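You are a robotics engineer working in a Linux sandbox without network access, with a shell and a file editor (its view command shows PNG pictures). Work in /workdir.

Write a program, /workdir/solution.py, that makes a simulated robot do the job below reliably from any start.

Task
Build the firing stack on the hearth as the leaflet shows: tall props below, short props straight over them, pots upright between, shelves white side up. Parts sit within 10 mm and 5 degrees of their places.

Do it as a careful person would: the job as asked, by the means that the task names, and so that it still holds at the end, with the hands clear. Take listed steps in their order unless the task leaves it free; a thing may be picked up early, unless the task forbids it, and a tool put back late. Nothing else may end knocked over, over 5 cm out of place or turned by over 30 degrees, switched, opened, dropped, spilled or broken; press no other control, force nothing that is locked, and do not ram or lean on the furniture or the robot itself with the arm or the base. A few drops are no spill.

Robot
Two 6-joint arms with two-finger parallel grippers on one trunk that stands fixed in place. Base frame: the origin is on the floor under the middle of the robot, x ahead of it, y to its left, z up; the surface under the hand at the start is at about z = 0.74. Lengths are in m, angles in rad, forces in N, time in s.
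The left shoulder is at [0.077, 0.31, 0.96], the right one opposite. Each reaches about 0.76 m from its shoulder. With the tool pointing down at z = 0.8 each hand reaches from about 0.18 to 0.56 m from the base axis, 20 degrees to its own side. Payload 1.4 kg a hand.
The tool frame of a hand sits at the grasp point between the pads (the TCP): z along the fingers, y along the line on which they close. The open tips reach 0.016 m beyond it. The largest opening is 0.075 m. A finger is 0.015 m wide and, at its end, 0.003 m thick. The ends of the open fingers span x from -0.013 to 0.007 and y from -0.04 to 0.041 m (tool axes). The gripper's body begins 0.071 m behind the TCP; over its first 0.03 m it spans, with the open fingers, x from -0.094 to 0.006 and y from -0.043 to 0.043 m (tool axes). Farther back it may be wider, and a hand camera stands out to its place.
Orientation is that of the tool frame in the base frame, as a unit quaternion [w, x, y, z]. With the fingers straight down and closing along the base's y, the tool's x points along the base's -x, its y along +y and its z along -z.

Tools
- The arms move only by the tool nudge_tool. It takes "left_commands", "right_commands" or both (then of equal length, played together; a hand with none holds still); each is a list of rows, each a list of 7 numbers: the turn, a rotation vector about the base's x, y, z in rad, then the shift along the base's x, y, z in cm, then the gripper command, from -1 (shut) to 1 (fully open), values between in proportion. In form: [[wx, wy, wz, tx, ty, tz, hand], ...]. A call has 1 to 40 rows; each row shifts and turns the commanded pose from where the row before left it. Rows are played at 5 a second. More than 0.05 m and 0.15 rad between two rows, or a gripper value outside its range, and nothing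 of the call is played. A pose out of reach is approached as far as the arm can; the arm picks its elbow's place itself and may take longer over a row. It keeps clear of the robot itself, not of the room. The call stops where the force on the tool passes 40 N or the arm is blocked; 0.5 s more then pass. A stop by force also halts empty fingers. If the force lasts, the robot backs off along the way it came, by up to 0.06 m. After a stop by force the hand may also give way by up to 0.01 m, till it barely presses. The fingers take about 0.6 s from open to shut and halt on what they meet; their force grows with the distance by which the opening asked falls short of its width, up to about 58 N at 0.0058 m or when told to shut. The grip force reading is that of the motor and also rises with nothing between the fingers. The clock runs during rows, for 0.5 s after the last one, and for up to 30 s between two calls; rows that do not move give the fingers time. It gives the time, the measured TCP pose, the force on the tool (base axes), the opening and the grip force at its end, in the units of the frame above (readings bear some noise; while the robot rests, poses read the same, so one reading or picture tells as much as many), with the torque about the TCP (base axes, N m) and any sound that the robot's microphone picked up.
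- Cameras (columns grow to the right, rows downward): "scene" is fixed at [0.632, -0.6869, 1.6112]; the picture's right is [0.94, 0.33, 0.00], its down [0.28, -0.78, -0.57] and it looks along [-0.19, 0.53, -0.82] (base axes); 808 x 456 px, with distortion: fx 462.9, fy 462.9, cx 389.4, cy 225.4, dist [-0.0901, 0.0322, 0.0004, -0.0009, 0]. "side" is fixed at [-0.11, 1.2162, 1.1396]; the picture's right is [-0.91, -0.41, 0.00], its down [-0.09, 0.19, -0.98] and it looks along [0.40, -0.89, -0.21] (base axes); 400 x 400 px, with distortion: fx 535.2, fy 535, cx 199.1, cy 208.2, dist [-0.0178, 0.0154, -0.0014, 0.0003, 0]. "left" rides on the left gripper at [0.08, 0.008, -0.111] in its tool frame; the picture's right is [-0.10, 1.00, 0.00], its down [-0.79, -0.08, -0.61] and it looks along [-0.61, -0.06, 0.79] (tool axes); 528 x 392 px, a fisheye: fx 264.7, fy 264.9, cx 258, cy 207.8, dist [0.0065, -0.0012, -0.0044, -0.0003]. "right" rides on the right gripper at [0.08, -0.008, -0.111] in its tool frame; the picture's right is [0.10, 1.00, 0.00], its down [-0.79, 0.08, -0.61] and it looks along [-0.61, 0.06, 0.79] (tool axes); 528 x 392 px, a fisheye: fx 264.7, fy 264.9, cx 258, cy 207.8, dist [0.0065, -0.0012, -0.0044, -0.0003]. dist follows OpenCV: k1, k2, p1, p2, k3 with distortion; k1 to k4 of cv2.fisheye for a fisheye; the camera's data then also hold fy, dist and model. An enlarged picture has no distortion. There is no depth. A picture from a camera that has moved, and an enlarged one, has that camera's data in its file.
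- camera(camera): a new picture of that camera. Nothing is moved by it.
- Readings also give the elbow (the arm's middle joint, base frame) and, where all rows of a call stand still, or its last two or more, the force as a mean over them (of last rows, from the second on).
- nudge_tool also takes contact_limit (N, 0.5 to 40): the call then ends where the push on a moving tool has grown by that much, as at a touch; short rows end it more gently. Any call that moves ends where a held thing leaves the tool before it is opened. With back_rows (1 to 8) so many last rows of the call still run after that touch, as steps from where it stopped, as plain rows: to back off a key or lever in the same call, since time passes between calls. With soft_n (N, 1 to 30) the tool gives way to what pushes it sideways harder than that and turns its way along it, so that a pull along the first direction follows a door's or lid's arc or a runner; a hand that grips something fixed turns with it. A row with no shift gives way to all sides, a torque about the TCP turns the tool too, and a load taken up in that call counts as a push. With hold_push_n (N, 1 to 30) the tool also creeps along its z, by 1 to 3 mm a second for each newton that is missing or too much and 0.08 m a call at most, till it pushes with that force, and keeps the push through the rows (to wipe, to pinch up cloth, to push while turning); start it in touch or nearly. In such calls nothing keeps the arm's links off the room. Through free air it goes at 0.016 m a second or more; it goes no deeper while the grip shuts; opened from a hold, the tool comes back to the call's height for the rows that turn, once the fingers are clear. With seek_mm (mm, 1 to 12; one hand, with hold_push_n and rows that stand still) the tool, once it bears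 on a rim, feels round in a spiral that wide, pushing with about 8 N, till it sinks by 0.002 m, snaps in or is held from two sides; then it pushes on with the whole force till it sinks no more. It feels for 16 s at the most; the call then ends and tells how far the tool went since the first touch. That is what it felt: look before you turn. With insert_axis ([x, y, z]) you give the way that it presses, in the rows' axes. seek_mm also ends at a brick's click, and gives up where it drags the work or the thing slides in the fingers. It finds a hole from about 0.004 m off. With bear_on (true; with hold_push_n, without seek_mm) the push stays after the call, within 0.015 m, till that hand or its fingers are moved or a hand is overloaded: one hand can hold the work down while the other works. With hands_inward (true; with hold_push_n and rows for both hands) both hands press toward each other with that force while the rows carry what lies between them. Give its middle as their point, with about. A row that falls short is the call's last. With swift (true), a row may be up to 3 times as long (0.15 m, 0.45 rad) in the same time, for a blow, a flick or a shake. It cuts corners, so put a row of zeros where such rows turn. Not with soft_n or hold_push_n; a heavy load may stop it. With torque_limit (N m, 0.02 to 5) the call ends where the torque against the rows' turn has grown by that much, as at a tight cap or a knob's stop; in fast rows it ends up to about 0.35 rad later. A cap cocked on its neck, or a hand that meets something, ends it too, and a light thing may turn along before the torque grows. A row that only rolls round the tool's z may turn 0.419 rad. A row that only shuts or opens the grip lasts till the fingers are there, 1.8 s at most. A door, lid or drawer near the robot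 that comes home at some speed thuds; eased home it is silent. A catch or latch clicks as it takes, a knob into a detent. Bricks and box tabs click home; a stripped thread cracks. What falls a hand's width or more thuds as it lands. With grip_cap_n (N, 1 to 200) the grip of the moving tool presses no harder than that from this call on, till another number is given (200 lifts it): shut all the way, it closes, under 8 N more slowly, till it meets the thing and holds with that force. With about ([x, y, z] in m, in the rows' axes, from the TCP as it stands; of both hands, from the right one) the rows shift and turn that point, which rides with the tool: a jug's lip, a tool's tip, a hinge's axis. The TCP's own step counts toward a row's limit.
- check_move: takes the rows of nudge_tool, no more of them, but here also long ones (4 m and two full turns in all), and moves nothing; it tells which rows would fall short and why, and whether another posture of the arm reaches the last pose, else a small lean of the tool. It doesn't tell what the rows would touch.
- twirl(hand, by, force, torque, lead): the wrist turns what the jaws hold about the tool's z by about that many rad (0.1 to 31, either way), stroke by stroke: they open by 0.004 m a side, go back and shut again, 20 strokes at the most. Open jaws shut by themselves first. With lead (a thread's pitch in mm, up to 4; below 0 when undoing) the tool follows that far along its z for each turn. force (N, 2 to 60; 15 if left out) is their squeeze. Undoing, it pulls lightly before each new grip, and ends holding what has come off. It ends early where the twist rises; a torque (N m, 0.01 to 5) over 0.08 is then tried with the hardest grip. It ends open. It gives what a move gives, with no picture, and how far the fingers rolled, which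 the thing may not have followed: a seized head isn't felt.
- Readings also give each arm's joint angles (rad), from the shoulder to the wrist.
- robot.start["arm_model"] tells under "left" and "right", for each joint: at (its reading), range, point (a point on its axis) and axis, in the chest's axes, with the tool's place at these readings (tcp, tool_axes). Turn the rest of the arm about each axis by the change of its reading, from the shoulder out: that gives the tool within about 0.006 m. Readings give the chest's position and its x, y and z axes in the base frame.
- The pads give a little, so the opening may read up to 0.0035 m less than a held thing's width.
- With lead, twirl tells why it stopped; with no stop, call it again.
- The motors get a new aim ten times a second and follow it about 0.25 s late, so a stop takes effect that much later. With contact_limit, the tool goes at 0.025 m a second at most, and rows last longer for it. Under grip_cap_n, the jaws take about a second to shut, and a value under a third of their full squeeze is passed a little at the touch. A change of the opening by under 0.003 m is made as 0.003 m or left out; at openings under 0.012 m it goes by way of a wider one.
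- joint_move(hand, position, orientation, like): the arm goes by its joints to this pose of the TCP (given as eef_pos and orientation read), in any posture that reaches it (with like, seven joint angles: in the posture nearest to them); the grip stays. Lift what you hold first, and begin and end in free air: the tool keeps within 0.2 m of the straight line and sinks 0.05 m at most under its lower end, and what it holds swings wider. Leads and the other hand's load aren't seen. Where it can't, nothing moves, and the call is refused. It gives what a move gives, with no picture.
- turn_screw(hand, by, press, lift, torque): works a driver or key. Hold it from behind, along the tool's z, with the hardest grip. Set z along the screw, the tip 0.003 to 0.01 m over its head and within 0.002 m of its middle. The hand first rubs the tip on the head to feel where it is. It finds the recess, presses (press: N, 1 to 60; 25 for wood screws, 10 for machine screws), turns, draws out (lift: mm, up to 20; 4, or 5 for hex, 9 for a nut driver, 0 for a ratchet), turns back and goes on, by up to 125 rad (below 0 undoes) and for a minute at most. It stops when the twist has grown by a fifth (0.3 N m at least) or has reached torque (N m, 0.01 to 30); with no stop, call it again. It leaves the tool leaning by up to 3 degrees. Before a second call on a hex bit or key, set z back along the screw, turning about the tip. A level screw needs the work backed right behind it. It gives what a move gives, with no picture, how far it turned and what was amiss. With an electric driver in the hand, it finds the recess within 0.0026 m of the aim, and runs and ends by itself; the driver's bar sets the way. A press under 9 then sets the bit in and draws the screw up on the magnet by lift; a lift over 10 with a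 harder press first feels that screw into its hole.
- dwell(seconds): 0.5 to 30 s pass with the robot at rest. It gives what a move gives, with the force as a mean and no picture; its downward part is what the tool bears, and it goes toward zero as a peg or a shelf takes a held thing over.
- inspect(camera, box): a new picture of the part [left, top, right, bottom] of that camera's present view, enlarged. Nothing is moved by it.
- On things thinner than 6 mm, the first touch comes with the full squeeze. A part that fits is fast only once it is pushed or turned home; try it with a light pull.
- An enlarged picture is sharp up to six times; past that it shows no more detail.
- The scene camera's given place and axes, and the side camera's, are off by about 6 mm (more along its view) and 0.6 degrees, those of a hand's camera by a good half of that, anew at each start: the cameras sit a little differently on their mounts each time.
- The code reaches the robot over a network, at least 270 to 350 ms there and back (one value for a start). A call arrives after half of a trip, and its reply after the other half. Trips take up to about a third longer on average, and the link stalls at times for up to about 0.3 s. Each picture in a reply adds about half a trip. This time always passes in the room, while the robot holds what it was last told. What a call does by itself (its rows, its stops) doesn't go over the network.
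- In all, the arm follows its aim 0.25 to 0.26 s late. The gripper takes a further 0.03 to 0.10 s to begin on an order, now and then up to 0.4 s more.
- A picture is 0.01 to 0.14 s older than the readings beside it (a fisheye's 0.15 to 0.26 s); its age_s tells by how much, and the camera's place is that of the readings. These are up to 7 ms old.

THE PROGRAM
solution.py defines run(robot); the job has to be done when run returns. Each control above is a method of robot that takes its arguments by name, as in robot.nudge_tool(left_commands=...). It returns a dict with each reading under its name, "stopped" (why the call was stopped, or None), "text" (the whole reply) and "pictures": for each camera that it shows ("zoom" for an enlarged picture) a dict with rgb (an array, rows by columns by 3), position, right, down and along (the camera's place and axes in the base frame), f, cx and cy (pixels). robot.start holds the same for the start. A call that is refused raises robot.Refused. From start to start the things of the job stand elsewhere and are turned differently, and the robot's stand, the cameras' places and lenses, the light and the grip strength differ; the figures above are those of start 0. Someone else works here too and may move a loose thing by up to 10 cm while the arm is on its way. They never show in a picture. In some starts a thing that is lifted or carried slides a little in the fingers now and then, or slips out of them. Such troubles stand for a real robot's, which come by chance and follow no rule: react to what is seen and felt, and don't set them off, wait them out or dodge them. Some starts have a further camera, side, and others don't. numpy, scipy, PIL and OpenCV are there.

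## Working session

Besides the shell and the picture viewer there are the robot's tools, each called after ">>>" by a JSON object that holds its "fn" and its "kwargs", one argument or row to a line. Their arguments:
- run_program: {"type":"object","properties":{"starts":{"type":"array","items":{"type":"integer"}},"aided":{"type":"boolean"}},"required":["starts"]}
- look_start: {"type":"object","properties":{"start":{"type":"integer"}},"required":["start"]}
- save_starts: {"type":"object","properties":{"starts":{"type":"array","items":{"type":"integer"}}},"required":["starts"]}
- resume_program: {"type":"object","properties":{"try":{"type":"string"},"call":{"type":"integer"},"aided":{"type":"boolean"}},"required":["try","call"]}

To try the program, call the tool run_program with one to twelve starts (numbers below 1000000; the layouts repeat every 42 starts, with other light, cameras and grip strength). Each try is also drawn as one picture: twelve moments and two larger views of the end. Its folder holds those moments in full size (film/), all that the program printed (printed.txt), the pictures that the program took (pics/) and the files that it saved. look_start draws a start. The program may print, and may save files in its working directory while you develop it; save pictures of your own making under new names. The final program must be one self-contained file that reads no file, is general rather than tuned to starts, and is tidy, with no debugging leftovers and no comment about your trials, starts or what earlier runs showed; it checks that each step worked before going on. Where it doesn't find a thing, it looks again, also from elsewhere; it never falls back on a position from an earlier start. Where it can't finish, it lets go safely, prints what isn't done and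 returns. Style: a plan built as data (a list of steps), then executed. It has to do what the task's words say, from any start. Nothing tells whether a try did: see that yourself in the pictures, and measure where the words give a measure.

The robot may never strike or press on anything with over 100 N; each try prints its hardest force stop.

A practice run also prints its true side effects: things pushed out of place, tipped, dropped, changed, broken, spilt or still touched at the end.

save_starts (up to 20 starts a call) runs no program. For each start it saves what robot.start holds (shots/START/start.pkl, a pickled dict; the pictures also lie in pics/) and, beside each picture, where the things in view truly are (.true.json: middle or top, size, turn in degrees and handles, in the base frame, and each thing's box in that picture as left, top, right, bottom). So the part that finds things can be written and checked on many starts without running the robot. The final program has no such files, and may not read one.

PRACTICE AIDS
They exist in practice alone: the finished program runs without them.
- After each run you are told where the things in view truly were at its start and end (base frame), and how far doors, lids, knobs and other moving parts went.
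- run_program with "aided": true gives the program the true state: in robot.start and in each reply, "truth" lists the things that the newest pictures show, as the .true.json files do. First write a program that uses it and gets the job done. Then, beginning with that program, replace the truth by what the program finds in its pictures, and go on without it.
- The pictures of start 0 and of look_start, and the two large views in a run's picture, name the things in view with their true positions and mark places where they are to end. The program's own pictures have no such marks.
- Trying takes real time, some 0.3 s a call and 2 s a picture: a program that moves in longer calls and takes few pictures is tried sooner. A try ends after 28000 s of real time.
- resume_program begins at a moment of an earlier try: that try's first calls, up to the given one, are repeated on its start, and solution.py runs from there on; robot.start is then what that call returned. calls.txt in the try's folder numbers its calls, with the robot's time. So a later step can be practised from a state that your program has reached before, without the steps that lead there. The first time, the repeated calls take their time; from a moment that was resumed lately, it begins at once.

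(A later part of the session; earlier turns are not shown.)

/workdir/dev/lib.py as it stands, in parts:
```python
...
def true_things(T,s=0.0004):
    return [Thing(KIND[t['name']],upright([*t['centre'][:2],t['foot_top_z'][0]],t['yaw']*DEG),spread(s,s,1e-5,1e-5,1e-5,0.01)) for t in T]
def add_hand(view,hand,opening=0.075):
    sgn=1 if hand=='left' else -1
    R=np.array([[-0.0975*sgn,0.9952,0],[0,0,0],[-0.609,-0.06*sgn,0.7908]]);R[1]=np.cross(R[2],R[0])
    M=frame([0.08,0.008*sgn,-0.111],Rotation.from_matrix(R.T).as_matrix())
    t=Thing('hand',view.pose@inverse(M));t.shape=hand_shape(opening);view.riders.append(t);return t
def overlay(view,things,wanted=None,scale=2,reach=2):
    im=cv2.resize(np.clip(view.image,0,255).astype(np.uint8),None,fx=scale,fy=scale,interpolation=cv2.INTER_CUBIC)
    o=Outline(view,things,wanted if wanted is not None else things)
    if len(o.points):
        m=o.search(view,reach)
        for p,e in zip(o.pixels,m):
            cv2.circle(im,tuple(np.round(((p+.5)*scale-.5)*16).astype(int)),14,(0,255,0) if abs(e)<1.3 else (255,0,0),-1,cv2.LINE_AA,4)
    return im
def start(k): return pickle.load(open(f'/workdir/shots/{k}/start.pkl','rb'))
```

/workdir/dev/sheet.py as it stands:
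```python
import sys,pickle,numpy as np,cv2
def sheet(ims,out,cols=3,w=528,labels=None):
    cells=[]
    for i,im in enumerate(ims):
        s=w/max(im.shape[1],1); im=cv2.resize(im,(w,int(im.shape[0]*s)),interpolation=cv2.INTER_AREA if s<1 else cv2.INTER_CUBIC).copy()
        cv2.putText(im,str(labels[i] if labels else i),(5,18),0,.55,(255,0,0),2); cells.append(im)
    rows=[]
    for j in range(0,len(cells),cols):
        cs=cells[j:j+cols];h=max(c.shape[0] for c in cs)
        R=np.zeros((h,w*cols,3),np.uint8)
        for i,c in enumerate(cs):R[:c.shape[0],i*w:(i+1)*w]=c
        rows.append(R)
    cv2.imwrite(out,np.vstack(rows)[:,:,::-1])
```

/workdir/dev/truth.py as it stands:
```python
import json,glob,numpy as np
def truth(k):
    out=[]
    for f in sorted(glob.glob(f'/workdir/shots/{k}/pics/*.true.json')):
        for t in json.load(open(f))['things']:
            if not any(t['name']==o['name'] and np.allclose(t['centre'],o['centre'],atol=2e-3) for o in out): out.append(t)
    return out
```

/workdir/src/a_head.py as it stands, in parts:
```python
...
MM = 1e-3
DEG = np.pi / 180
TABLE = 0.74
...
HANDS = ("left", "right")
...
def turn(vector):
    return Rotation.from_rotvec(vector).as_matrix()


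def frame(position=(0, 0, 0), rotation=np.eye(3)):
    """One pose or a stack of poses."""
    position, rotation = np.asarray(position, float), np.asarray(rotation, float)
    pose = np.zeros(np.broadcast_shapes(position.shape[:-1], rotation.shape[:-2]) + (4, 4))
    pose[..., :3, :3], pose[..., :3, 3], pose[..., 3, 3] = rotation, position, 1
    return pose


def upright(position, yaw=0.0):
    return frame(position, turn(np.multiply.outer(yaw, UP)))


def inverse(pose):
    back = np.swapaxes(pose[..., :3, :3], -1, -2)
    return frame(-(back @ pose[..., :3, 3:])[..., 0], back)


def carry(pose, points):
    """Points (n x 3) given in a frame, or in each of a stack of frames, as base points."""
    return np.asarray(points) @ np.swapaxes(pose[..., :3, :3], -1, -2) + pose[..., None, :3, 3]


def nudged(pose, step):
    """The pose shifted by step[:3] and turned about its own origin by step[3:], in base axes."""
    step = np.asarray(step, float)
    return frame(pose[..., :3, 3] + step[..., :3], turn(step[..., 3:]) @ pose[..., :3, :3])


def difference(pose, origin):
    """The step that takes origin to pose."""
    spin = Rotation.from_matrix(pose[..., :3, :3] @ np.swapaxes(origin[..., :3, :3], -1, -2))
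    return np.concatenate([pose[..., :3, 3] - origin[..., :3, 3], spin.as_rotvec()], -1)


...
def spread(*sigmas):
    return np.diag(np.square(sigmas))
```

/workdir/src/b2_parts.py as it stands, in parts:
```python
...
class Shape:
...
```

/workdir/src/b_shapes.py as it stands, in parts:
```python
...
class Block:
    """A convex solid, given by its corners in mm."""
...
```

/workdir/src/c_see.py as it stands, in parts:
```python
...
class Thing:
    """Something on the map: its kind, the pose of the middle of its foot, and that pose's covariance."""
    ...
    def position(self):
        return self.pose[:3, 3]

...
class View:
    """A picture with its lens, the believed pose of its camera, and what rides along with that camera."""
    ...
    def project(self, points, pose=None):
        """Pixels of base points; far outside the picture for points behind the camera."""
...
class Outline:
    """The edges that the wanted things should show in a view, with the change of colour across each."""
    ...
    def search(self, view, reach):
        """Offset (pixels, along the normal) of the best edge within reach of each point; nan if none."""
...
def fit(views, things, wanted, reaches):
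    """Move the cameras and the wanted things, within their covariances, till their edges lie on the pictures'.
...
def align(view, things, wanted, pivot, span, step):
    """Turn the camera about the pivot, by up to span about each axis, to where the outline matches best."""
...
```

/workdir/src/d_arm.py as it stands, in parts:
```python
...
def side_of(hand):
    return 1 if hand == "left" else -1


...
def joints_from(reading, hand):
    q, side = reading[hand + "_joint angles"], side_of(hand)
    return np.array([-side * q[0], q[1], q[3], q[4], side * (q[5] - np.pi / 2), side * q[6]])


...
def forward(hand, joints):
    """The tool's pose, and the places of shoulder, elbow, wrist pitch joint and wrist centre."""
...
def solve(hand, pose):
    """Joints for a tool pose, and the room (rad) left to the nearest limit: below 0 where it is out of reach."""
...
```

>>> {"fn": "run_program", "kwargs": {
  "starts": [0,9,10],
  "aided": true
}}

```text
start 0: the program ran to its end; ended at 226 s after 140 calls; force stops 0; side effects: none; picture: runs/008_start0/film.png
truly, at the start (base frame, m): tall kiln prop middle [0.329, 0.054, 0.777], turned -98.0 degrees; raw blue beaker middle [0.303, -0.019, 0.77], turned 114.0 degrees; tall kiln prop middle [0.283, 0.244, 0.777], turned -96.0 degrees; raw blue beaker middle [0.315, -0.306, 0.77], turned -15.0 degrees; tall kiln prop middle [0.327, 0.358, 0.777], turned -52.0 degrees; raw blue beaker middle [0.475, -0.376, 0.77], turned 133.0 degrees; kiln shelf middle [0.474, 0.194, 0.759], turned -120.0 degrees; short kiln prop middle [0.315, 0.133, 0.762], turned -112.0 degrees; raw pink bowl middle [0.411, 0.364, 0.756], turned 73.0 degrees; short kiln prop middle [0.354, -0.112, 0.762], turned -90.0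 degrees; raw pink bowl middle [0.438, 0.469, 0.756], turned -86.0 degrees; short kiln prop middle [0.285, -0.185, 0.762], turned 16.0 degrees; raw pink bowl middle [0.568, -0.367, 0.756], turned 18.0 degrees; kiln shelf middle [0.485, -0.192, 0.759], turned -103.0 degrees; raw green vase middle [0.421, -0.507, 0.771], turned -38.0 degrees; cone pack middle [0.592, 0.385, 0.765], turned 125.0 degrees
truly, at the end (base frame, m): tall kiln prop middle [0.329, 0.054, 0.777], turned -98.0 degrees; raw blue beaker middle [0.303, -0.019, 0.77], turned 114.0 degrees; tall kiln prop middle [0.283, 0.244, 0.777], turned -96.0 degrees; raw blue beaker middle [0.315, -0.306, 0.77], turned -15.0 degrees; tall kiln prop middle [0.327, 0.358, 0.777], turned -52.0 degrees; raw blue beaker middle [0.475, -0.376, 0.77], turned 133.0 degrees; kiln shelf middle [0.474, 0.194, 0.759], turned -120.0 degrees; short kiln prop middle [0.315, 0.133, 0.762], turned -112.0 degrees; raw pink bowl middle [0.411, 0.364, 0.756], turned 73.0 degrees; short kiln prop middle [0.354, -0.112, 0.762], turned -90.0 degrees; raw pink bowl middle [0.438, 0.469, 0.756], turned -86.0 degrees; short kiln prop middle [0.285, -0.185, 0.762], turned 16.0 degrees; raw pink bowl middle [0.568, -0.367, 0.756], turned 18.0 degrees; kiln shelf middle [0.485, -0.192, 0.759], turned -103.0 degrees; raw green vase middle [0.421, -0.507, 0.771], turned -38.0 degrees; cone pack middle [0.592, 0.385, 0.765], turned 125.0 degrees

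start 9: the program ran to its end; ended at 190 s after 124 calls; force stops 0; side effects: none; picture: runs/008_start9/film.png
truly, at the start (base frame, m): tall kiln prop middle [0.403, -0.058, 0.777], turned -62.0 degrees; raw blue beaker middle [0.579, -0.465, 0.77], turned 30.0 degrees; tall kiln prop middle [0.402, 0.007, 0.777], turned -84.0 degrees; raw blue beaker middle [0.423, -0.349, 0.77], turned -153.0 degrees; tall kiln prop middle [0.388, 0.156, 0.777], turned -125.0 degrees; raw blue beaker middle [0.669, -0.461, 0.77], turned 5.0 degrees; kiln shelf middle [0.545, 0.097, 0.759], turned -102.0 degrees; short kiln prop middle [0.388, 0.067, 0.762], turned -105.0 degrees; raw pink bowl middle [0.397, 0.238, 0.756], turned 29.0 degrees; short kiln prop middle [0.426, -0.18, 0.762], turned -73.0 degrees; raw pink bowl middle [0.477, 0.334, 0.756], turned -64.0 degrees; short kiln prop middle [0.384, -0.277, 0.762], turned 52.0 degrees; raw pink bowl middle [0.544, -0.557, 0.756], turned -175.0 degrees; kiln shelf middle [0.55, -0.322, 0.759], turned -90.0 degrees; raw green vase middle [0.693, -0.28, 0.771], turned 64.0 degrees; cone pack middle [0.509, 0.252, 0.765], turned 92.0 degrees
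truly, at the end (base frame, m): tall kiln prop middle [0.403, -0.058, 0.777], turned -62.0 degrees; raw blue beaker middle [0.579, -0.465, 0.77], turned 30.0 degrees; tall kiln prop middle [0.402, 0.007, 0.777], turned -84.0 degrees; raw blue beaker middle [0.423, -0.349, 0.77], turned -153.0 degrees; tall kiln prop middle [0.388, 0.156, 0.777], turned -125.0 degrees; raw blue beaker middle [0.669, -0.461, 0.77], turned 5.0 degrees; kiln shelf middle [0.545, 0.097, 0.759], turned -102.0 degrees; short kiln prop middle [0.388, 0.067, 0.762], turned -105.0 degrees; raw pink bowl middle [0.397, 0.238, 0.756], turned 29.0 degrees; short kiln prop middle [0.426, -0.18, 0.762], turned -73.0 degrees; raw pink bowl middle [0.477, 0.334, 0.756], turned -64.0 degrees; short kiln prop middle [0.384, -0.277, 0.762], turned 52.0 degrees; raw pink bowl middle [0.544, -0.557, 0.756], turned -175.0 degrees; kiln shelf middle [0.55, -0.322, 0.759], turned -90.0 degrees; raw green vase middle [0.693, -0.28, 0.771], turned 64.0 degrees; cone pack middle [0.509, 0.252, 0.765], turned 92.0 degrees

start 10: the program ran to its end; ended at 196 s after 124 calls; force stops 0; side effects: none; picture: runs/008_start10/film.png
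truly, at the start (base frame, m): tall kiln prop middle [0.485, 0.144, 0.777], turned 78.0 degrees; raw blue beaker middle [0.656, -0.3, 0.77], turned 97.0 degrees; tall kiln prop middle [0.53, 0.251, 0.777], turned -83.0 degrees; raw blue beaker middle [0.518, -0.308, 0.77], turned -115.0 degrees; tall kiln prop middle [0.435, 0.279, 0.777], turned -106.0 degrees; raw blue beaker middle [0.678, -0.423, 0.77], turned 73.0 degrees; kiln shelf middle [0.668, 0.257, 0.759], turned -77.0 degrees; short kiln prop middle [0.422, 0.176, 0.762], turned 89.0 degrees; raw pink bowl middle [0.472, 0.357, 0.756], turned 178.0 degrees; short kiln prop middle [0.466, 0.015, 0.762], turned 43.0 degrees; raw pink bowl middle [0.638, 0.493, 0.756], turned -94.0 degrees; short kiln prop middle [0.433, -0.096, 0.762], turned -85.0 degrees; raw pink bowl middle [0.461, -0.42, 0.756], turned 54.0 degrees; kiln shelf middle [0.584, -0.161, 0.759], turned -93.0 degrees; raw green vase middle [0.742, -0.17, 0.771], turned -85.0 degrees; cone pack middle [0.485, 0.42, 0.765], turned 65.0 degrees
truly, at the end (base frame, m): tall kiln prop middle [0.485, 0.144, 0.777], turned 78.0 degrees; raw blue beaker middle [0.656, -0.3, 0.77], turned 97.0 degrees; tall kiln prop middle [0.53, 0.251, 0.777], turned -83.0 degrees; raw blue beaker middle [0.518, -0.308, 0.77], turned -115.0 degrees; tall kiln prop middle [0.435, 0.279, 0.777], turned -106.0 degrees; raw blue beaker middle [0.678, -0.423, 0.77], turned 73.0 degrees; kiln shelf middle [0.668, 0.257, 0.759], turned -77.0 degrees; short kiln prop middle [0.422, 0.176, 0.762], turned 89.0 degrees; raw pink bowl middle [0.472, 0.357, 0.756], turned 178.0 degrees; short kiln prop middle [0.466, 0.015, 0.762], turned 43.0 degrees; raw pink bowl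 middle [0.638, 0.493, 0.756], turned -94.0 degrees; short kiln prop middle [0.433, -0.096, 0.762], turned -85.0 degrees; raw pink bowl middle [0.461, -0.42, 0.756], turned 54.0 degrees; kiln shelf middle [0.584, -0.161, 0.759], turned -93.0 degrees; raw green vase middle [0.742, -0.17, 0.771], turned -85.0 degrees; cone pack middle [0.485, 0.42, 0.765], turned 65.0 degrees
```

```bash
cd /workdir/dev; cat > t3.py <<'EOF'
from lib import *
HS={int(r[0]):np.round(r[1:3],2) for r in np.load('hearths.npy')}
out={}
for k in (0,9,10):
    log=pickle.load(open(f'../runs/008_start{k}/log.pkl','rb'))
    if k==0: sheet([e[1]['rgb'][::-1,::-1] for e in log if e[0]=='leaf'],'../pics/a.png',cols=4,w=330)
    T=true_things(truth(k),.0003)+[Thing('hearth',upright([*HS[k],TABLE]),spread(*[1e-5]*6))]
    for h in HANDS:
        D=[];prev=None
        for e in log:
            if e[0]!=h: continue
            v=View(e[3]);hand=add_hand(v,h);align(v,T,T,hand.position.copy(),9*DEG,1*DEG);v.cov=spread(.01,.01,.01,.03,.03,.03)
            keep=[t.pose for t in T];sup,cov=fit([v],T,T,[8,6,4,3,2,2])
            for t,p in zip(T,keep):t.pose=p
            n=np.sum(list(sup.values()),0)
            if n[1]>.6*n[0] and n[0]>100: D.append((joints_from(e[2],h),v.pose,cov[v],v.given,e[1],e[2]))
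        out[k,h]=D;print(k,h,len(D))
pickle.dump(out,open('armdata.pkl','wb'))
EOF
python3 t3.py; cat > t4.py <<'EOF'
from lib import *
from scipy.optimize import least_squares
out=pickle.load(open('armdata.pkl','rb'))
def mount(h):
    s=side_of(h);R=np.array([[-0.0975*s,0.9952,0],[0,0,0],[-0.609,-0.06*s,0.7908]]);R[1]=np.cross(R[2],R[0]);return frame([0.08,0.008*s,-0.111],Rotation.from_matrix(R.T).as_matrix())
def torques(h,J):
    def U(J):
        p,pl=forward(h,J);return 0.6*pl[:,1,2]+0.9*pl[:,2,2]+0.4*pl[:,3,2]+0.7*carry(p,[[-.044,0,-.09]])[:,0,2]
    return np.stack([-(U(J+1e-5*e)-U(J))/1e-5*9.81 for e in np.eye(6)],1)
for (k,h),D in out.items():
    J=np.array([d[0] for d in D]);C=np.array([d[1] for d in D]);M=mount(h);tau=torques(h,J)
    G=np.array([d[3] for d in D]);T0=forward(h,J)[0];M=inverse(T0[0])@G[0]
    e=difference(C@inverse(M),T0);print(k,h,'raw mean',(e.mean(0)*[1e3,1e3,1e3,57,57,57]).round(1),'sd',(e.std(0)*[1e3,1e3,1e3,57,57,57]).round(2))
    dirn=np.sign(np.diff(J,axis=0,prepend=J[:1]))
    W=np.array([np.linalg.cholesky(np.linalg.inv(d[2]+spread(*[3e-4]*3,*[1e-3]*3))).T for d in D])
    for name,use in (('off+tool',[1,1,0,0,0]),('+grav',[1,1,1,0,0]),('+grav+base',[1,1,1,1,0]),('+lash',[1,1,1,1,1])):
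        def pred(x):
            x=x.reshape(5,6)*np.array(use)[:,None]
            T=forward(h,J+x[0]+x[2]*tau+x[4]*dirn)[0]
            return frame(x[3,:3],turn(x[3,3:]))@T@frame(x[1,:3],turn(x[1,3:]))@M
        sg=np.r_[[.05]*6,[.01]*3,[.05]*3,[.02]*6,[.01]*3,[.02]*3,[.01]*6]
        r=least_squares(lambda x:np.r_[(W@difference(C,pred(x))[:,:,None]).ravel(),x/sg],np.zeros(30),loss='soft_l1')
        e=difference(C@inverse(M),pred(r.x)@inverse(M));x=r.x.reshape(5,6)
        print('   ',name,round(r.cost),'res',(np.median(abs(e),0)*1.48*[1e3,1e3,1e3,57,57,57]).round(2), *(['\n       off',(x[0]/DEG).round(2),'tool',(x[1]*[1e3,1e3,1e3,57,57,57]).round(1),'grav',(x[2]/DEG).round(2),'lash',(x[4]/DEG).round(2)] if name in('+lash',) else []))
EOF
python3 t4.py
```

```text
0 left 30
0 right 30
9 left 30
9 right 30
10 left 30
10 right 30
0 left raw mean [-3.6 -1.7  7.4 -1.  -1.9  1.1] sd [3.24 3.48 2.13 0.72 0.47 0.26]
    off+tool 405 res [2.14 2.85 1.23 0.38 0.33 0.23]
    +grav 322 res [2.54 3.35 1.71 0.3  0.6  0.2 ]
    +grav+base 93 res [0.54 0.63 0.4  0.06 0.09 0.23]
    +lash 60 res [0.45 0.57 0.39 0.04 0.07 0.1 ] 
       off [ 0.23  0.23 -0.02 -2.43 -0.44  0.64] tool [-2.3  0.1 -3.1 -0.3 -0.  -0.6] grav [ 0.    0.06  0.01  0.48  1.2  -0.  ] lash [-0.12 -0.02 -0.01 -0.   -0.02 -0.  ]
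0 right raw mean [  4.4  -2.3 -12.4  -0.4   3.6  -0.1] sd [2.71 5.34 2.84 1.35 0.29 0.48]
    off+tool 582 res [1.44 4.7  1.1  0.18 0.26 0.19]
    +grav 465 res [0.78 4.76 1.23 0.23 0.22 0.15]
    +grav+base 111 res [0.83 0.68 0.5  0.09 0.13 0.17]
    +lash 72 res [0.6  0.53 0.55 0.1  0.11 0.06] 
       off [-0.91  0.37 -0.09  3.29  1.73 -0.13] tool [-4.7  1.8  8.6 -0.1  0.3  0. ] grav [-0.    0.06  0.03  0.49  0.83  0.  ] lash [-0.11  0.    0.03 -0.01 -0.03 -0.03]
9 left raw mean [-7.9 -3.   9.3 -2.6 -3.2  0.9] sd [4.22 6.44 3.3  1.36 1.3  0.49]
    off+tool 697 res [2.27 7.12 1.98 0.32 0.22 0.2 ]
    +grav 591 res [2.83 6.81 1.93 0.25 0.43 0.18]
    +grav+base 93 res [0.86 0.87 0.3  0.09 0.1  0.17]
    +lash 63 res [0.51 0.5  0.22 0.08 0.07 0.1 ] 
       off [ 0.16  0.07  0.15 -4.83 -1.94  0.65] tool [ 1.4 -0.8 -4.5 -0.1  0.  -0.6] grav [ 0.    0.05  0.02  0.36  1.26 -0.  ] lash [-0.1  -0.02 -0.02 -0.01 -0.06 -0.02]
9 right raw mean [ 2.7  3.1  2.8 -1.5 -1.2  1. ] sd [1.34 2.95 1.7  0.33 0.49 0.55]
    off+tool 185 res [1.01 1.09 0.56 0.14 0.15 0.17]
    +grav 155 res [0.86 1.29 0.45 0.13 0.12 0.15]
    +grav+base 86 res [0.51 0.72 0.54 0.08 0.1  0.16]
    +lash 57 res [0.51 0.32 0.34 0.06 0.1  0.08] 
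       off [-0.09 -0.27  0.02 -0.48 -0.99  0.71] tool [-5.3  0.4  0.   0.4 -0.3 -0.7] grav [0.   0.06 0.01 0.39 1.16 0.  ] lash [-0.1  -0.02  0.    0.   -0.02 -0.03]
10 left raw mean [-2.   4.1 -4.9 -2.7  5.3  4.3] sd [3.83 6.85 5.28 1.93 1.32 1.22]
    off+tool 704 res [3.05 5.11 2.77 0.27 0.24 0.2 ]
    +grav 590 res [2.72 4.85 1.63 0.25 0.24 0.21]
    +grav+base 113 res [0.61 0.97 0.39 0.1  0.09 0.19]
    +lash 86 res [0.52 0.59 0.39 0.09 0.1  0.09] 
       off [ 0.51 -0.   -0.47  3.99 -2.58  3.45] tool [-2.7 -3.9 -1.8  0.2 -0.2 -2.7] grav [-0.    0.07  0.08  0.52  1.48 -0.  ] lash [-0.1  -0.03 -0.01 -0.03 -0.03 -0.04]
10 right raw mean [-8.1  2.7  9.2 -0.2 -2.6 -1.8] sd [3.32 4.1  0.98 0.89 0.57 0.29]
    off+tool 358 res [1.7  3.44 2.11 0.28 0.16 0.17]
    +grav 284 res [1.14 2.97 1.19 0.36 0.22 0.17]
    +grav+base 117 res [0.45 1.24 0.76 0.08 0.09 0.19]
    +lash 63 res [0.48 0.67 0.69 0.09 0.07 0.07] 
       off [ 0.1   0.06  0.62 -2.64 -1.46 -1.01] tool [ 4.6  2.2 -8.7  0.1 -0.   0.8] grav [ 0.    0.05 -0.07  0.44  0.96 -0.  ] lash [-0.15 -0.02  0.    0.   -0.02 -0.01]
```

View /workdir/pics/a.png

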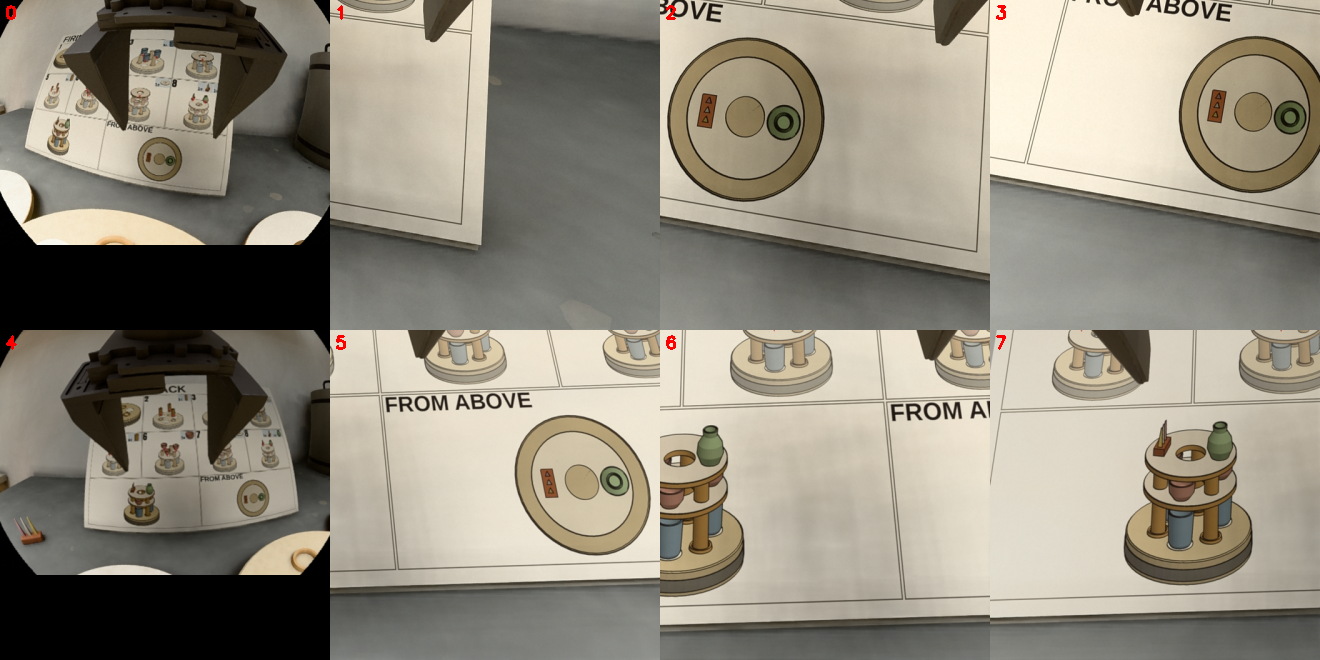

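```bash
cd /workdir/dev; cat > t5.py <<'EOF'
from lib import *
log=pickle.load(open('../runs/008_start0/log.pkl','rb'));L=[e[1] for e in log if e[0]=='leaf']
# rectify FROM ABOVE onto the card's plane with its two nested circles
im=L[2]['rgb'][::-1,::-1].copy()
a=im[40:340,0:300];b=L[7]['rgb'][::-1,::-1][125:425,165:465]
sheet([a,b,L[7]['rgb'][::-1,::-1][135:215,225:305],L[2]['rgb'][::-1,::-1][140:220,35:115]],'../pics/a.png',cols=2,w=600)
EOF
python3 t5.py
```

```text
(no output)
```

View /workdir/pics/a.png

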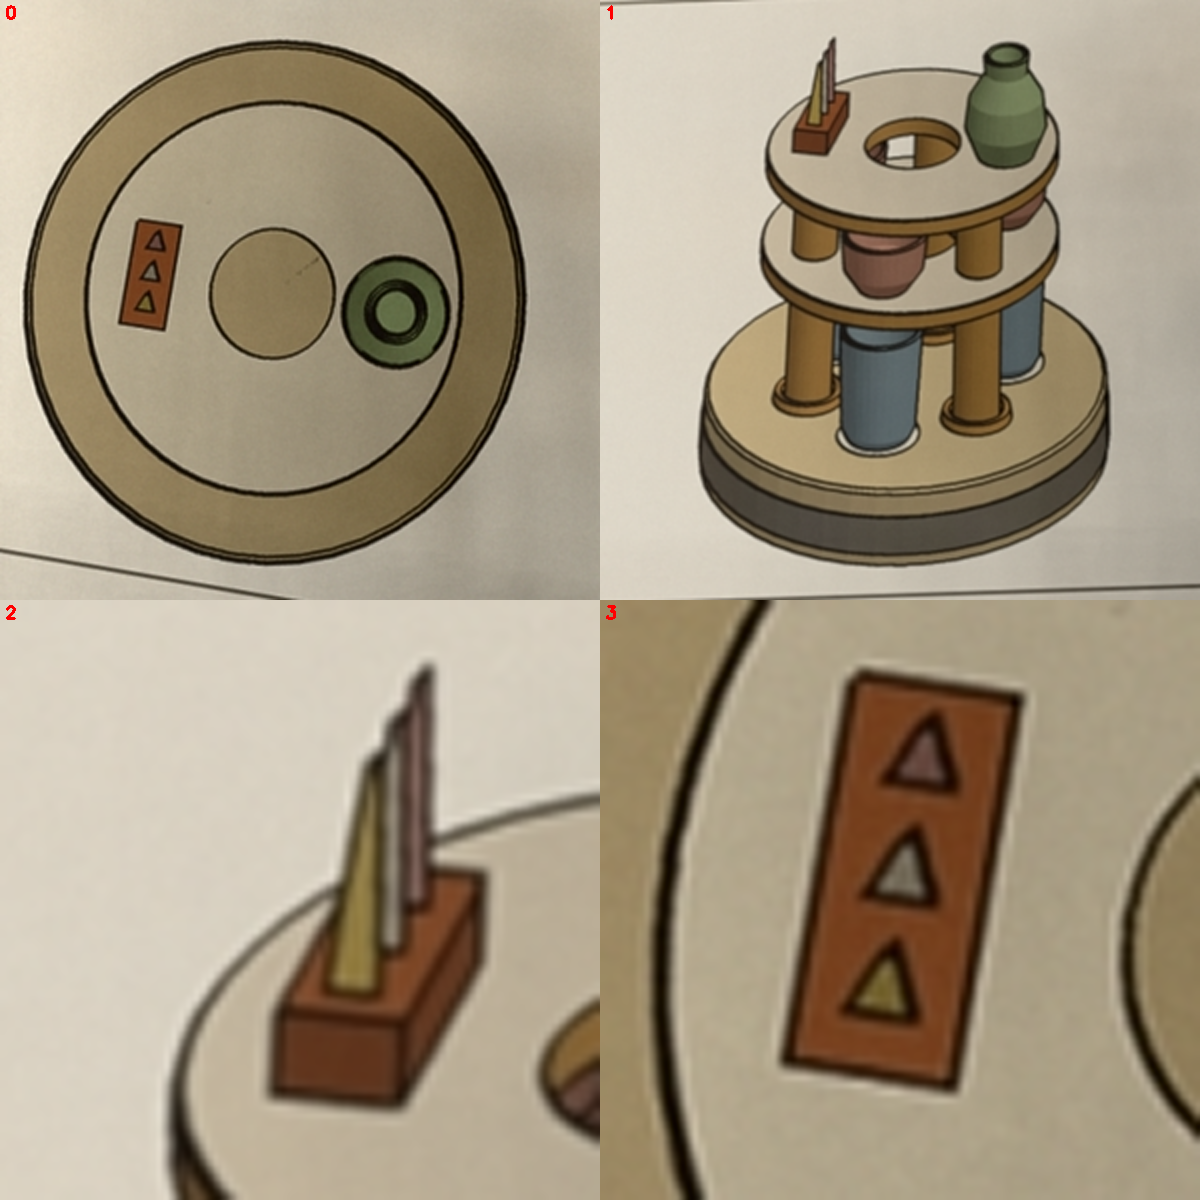

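```bash
cd /workdir/dev; cat > t6.py <<'EOF'
from lib import *
import lib
def shape(P,opening=.0752):
    sec=[(P['z0'],P['x0'],P['t0'],P['e0'],P['g0']),(10,P['x1'],P['t1'],P['e1'],P['g1']),(-8,P['x2'],P['t2'],7,P['g2']),(-24,P['x3'],P['t3'],7,P['g3']),(-42,P['x4'],P['t4'],7,P['g4']),(-58,-94,24,7,P['g4'])]
    inner=opening/2/MM
    return Shape([Block([(x,s*(inner+y),z) for z,l,t,e,g in pr for x,y in((l,g),(l,t*.5+g),(e,g),(e,t))],'hand') for s in(-1,1) for pr in zip(sec,sec[1:])],.16,0)
P=dict(z0=16,x0=-4,t0=3,e0=6,g0=0,x1=-10,t1=4,e1=7,g1=0,x2=-27,t2=8,g2=0,x3=-43,t3=13,g3=0,x4=-62,t4=21,g4=0);keys=list(P);P0=dict(P)
V=[]
for k in range(0,40):
    s=start(k)
    for h in HANDS:
        v=View(s['pictures'][h]);t=add_hand(v,h);t.shape=shape(P);t.cov=spread(*[.005]*3,*[.006]*3);v.cov=spread(*[1e-6]*6);t.p0=t.pose
        fit([v],[],[t],[10,8,5,3]);V.append((v,t))
for it in range(5):
    S=shape(P);Sk=[shape({**P,k:P[k]+1e-6}) for k in keys];A=np.diag([1/(.7 if k[0] in 'gze' else 3)**2 for k in keys]);b=A@[P0[k]-P[k] for k in keys];st=[]
    for v,t in V[:50]:
        t.shape=S;o=Outline(v,[],[t],5);m=o.search(v,3);J=np.zeros((len(m),len(keys)))
        for j,s in enumerate(Sk):
            t.shape=s;o2=Outline(v,[],[t],5)
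            if len(o2.pixels)==len(m):J[:,j]=np.clip(np.sum((o2.pixels-o.pixels)*o.normals,1)/1e-6,-9,9)
        t.shape=S
        g=np.stack([np.sum((v.project(o.points+1e-5*e)-o.pixels)*o.normals,1)/1e-5 for e in np.eye(3)],1);B=np.c_[g,np.cross(o.points-t.position,g)]
        ok=np.isfinite(m)&(carry(inverse(t.pose),o.points)[:,2]>-.042);m=np.nan_to_num(m);w=ok/(1+m**2)/4
        K=np.linalg.inv(t.cov);D=K+B.T@(w[:,None]*B);C=J.T@(w[:,None]*B);r=B.T@(w*m)+K@difference(t.p0,t.pose)
        A+=J.T@(w[:,None]*J)-C@np.linalg.solve(D,C.T);b+=J.T@(w*m)-C@np.linalg.solve(D,r);st.append((t,D,C,r,np.median(abs(m[ok])),ok.mean()))
    x=np.linalg.solve(A,b)
    for t,D,C,r,*_ in st:t.pose=nudged(t.pose,np.linalg.solve(D,r-C.T@x))
    for k,e in zip(keys,x):P[k]+=e
    print(np.mean([s[4:] for s in st],0),{k:round(float(v),1) for k,v in P.items()})
E=np.array([difference(inverse(t.p0)@t.pose,np.eye(4)) for v,t in V[:50]])*[1e3,1e3,1e3,57,57,57]
for i in(0,1):print(E[i::2].mean(0),E[i::2].std(0))
print(E[[0,1,18,19,20,21]].round(1))
sheet([overlay(v,[],[t])[280:680,100:950] for v,t in V[:2]],'../pics/a.png',cols=2,w=800)
EOF
time python3 t6.py
```

```text
[0.6552 0.4042] {'z0': 17.0, 'x0': -3.1, 't0': 2.6, 'e0': 7.2, 'g0': -0.3, 'x1': -10.9, 't1': 4.4, 'e1': 7.1, 'g1': -0.1, 'x2': -26.6, 't2': 7.5, 'g2': 0.5, 'x3': -40.2, 't3': 14.1, 'g3': 0.9, 'x4': -62.7, 't4': 21.8, 'g4': -0.1}
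[0.2447 0.4373] {'z0': 16.9, 'x0': -3.3, 't0': 2.5, 'e0': 7.1, 'g0': -0.2, 'x1': -10.7, 't1': 4.0, 'e1': 6.9, 'g1': -0.1, 'x2': -26.1, 't2': 7.0, 'g2': 0.4, 'x3': -41.3, 't3': 13.4, 'g3': 1.8, 'x4': -61.4, 't4': 21.0, 'g4': 0.3}
[0.1748 0.4408] {'z0': 16.9, 'x0': -3.4, 't0': 2.5, 'e0': 7.1, 'g0': -0.2, 'x1': -10.9, 't1': 4.0, 'e1': 6.9, 'g1': -0.1, 'x2': -26.1, 't2': 6.9, 'g2': 0.4, 'x3': -41.8, 't3': 13.3, 'g3': 1.9, 'x4': -60.0, 't4': 20.9, 'g4': 0.7}
[0.1873 0.4495] {'z0': 16.8, 'x0': -3.3, 't0': 2.5, 'e0': 7.0, 'g0': -0.2, 'x1': -10.8, 't1': 3.9, 'e1': 6.9, 'g1': -0.2, 'x2': -26.0, 't2': 6.8, 'g2': 0.4, 'x3': -41.1, 't3': 13.2, 'g3': 1.7, 'x4': -57.1, 't4': 20.8, 'g4': 1.5}
[0.1714 0.4518] {'z0': 16.6, 'x0': -3.4, 't0': 2.5, 'e0': 6.9, 'g0': -0.2, 'x1': -10.4, 't1': 3.8, 'e1': 6.9, 'g1': -0.2, 'x2': -25.6, 't2': 6.7, 'g2': 0.3, 'x3': -39.9, 't3': 13.0, 'g3': 1.4, 'x4': -54.6, 't4': 20.6, 'g4': 1.8}
[-0.9269  0.1843 -2.6019  0.006  -0.0144 -0.0006] [2.5516 1.7677 3.0303 0.0962 0.0475 0.0725]
[-1.2421  0.7215 -1.7261 -0.0173  0.0123  0.0139] [2.6198 2.045  3.0593 0.0927 0.0491 0.0667]
[[ 0.9 -0.5  0.7  0.1  0.  -0. ]
 [ 3.2 -1.4 -9.2 -0.  -0.   0. ]
 [-3.9  0.   1.7  0.   0.  -0.1]
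 [ 3.4 -0.3 -1.5  0.1  0.1 -0.1]
 [ 0.7  1.8 -0.7 -0.  -0.   0. ]
 [-5.3 -1.5  5.  -0.   0.   0. ]]
real	0m44.765s
user	0m44.687s
sys	0m0.227s
```

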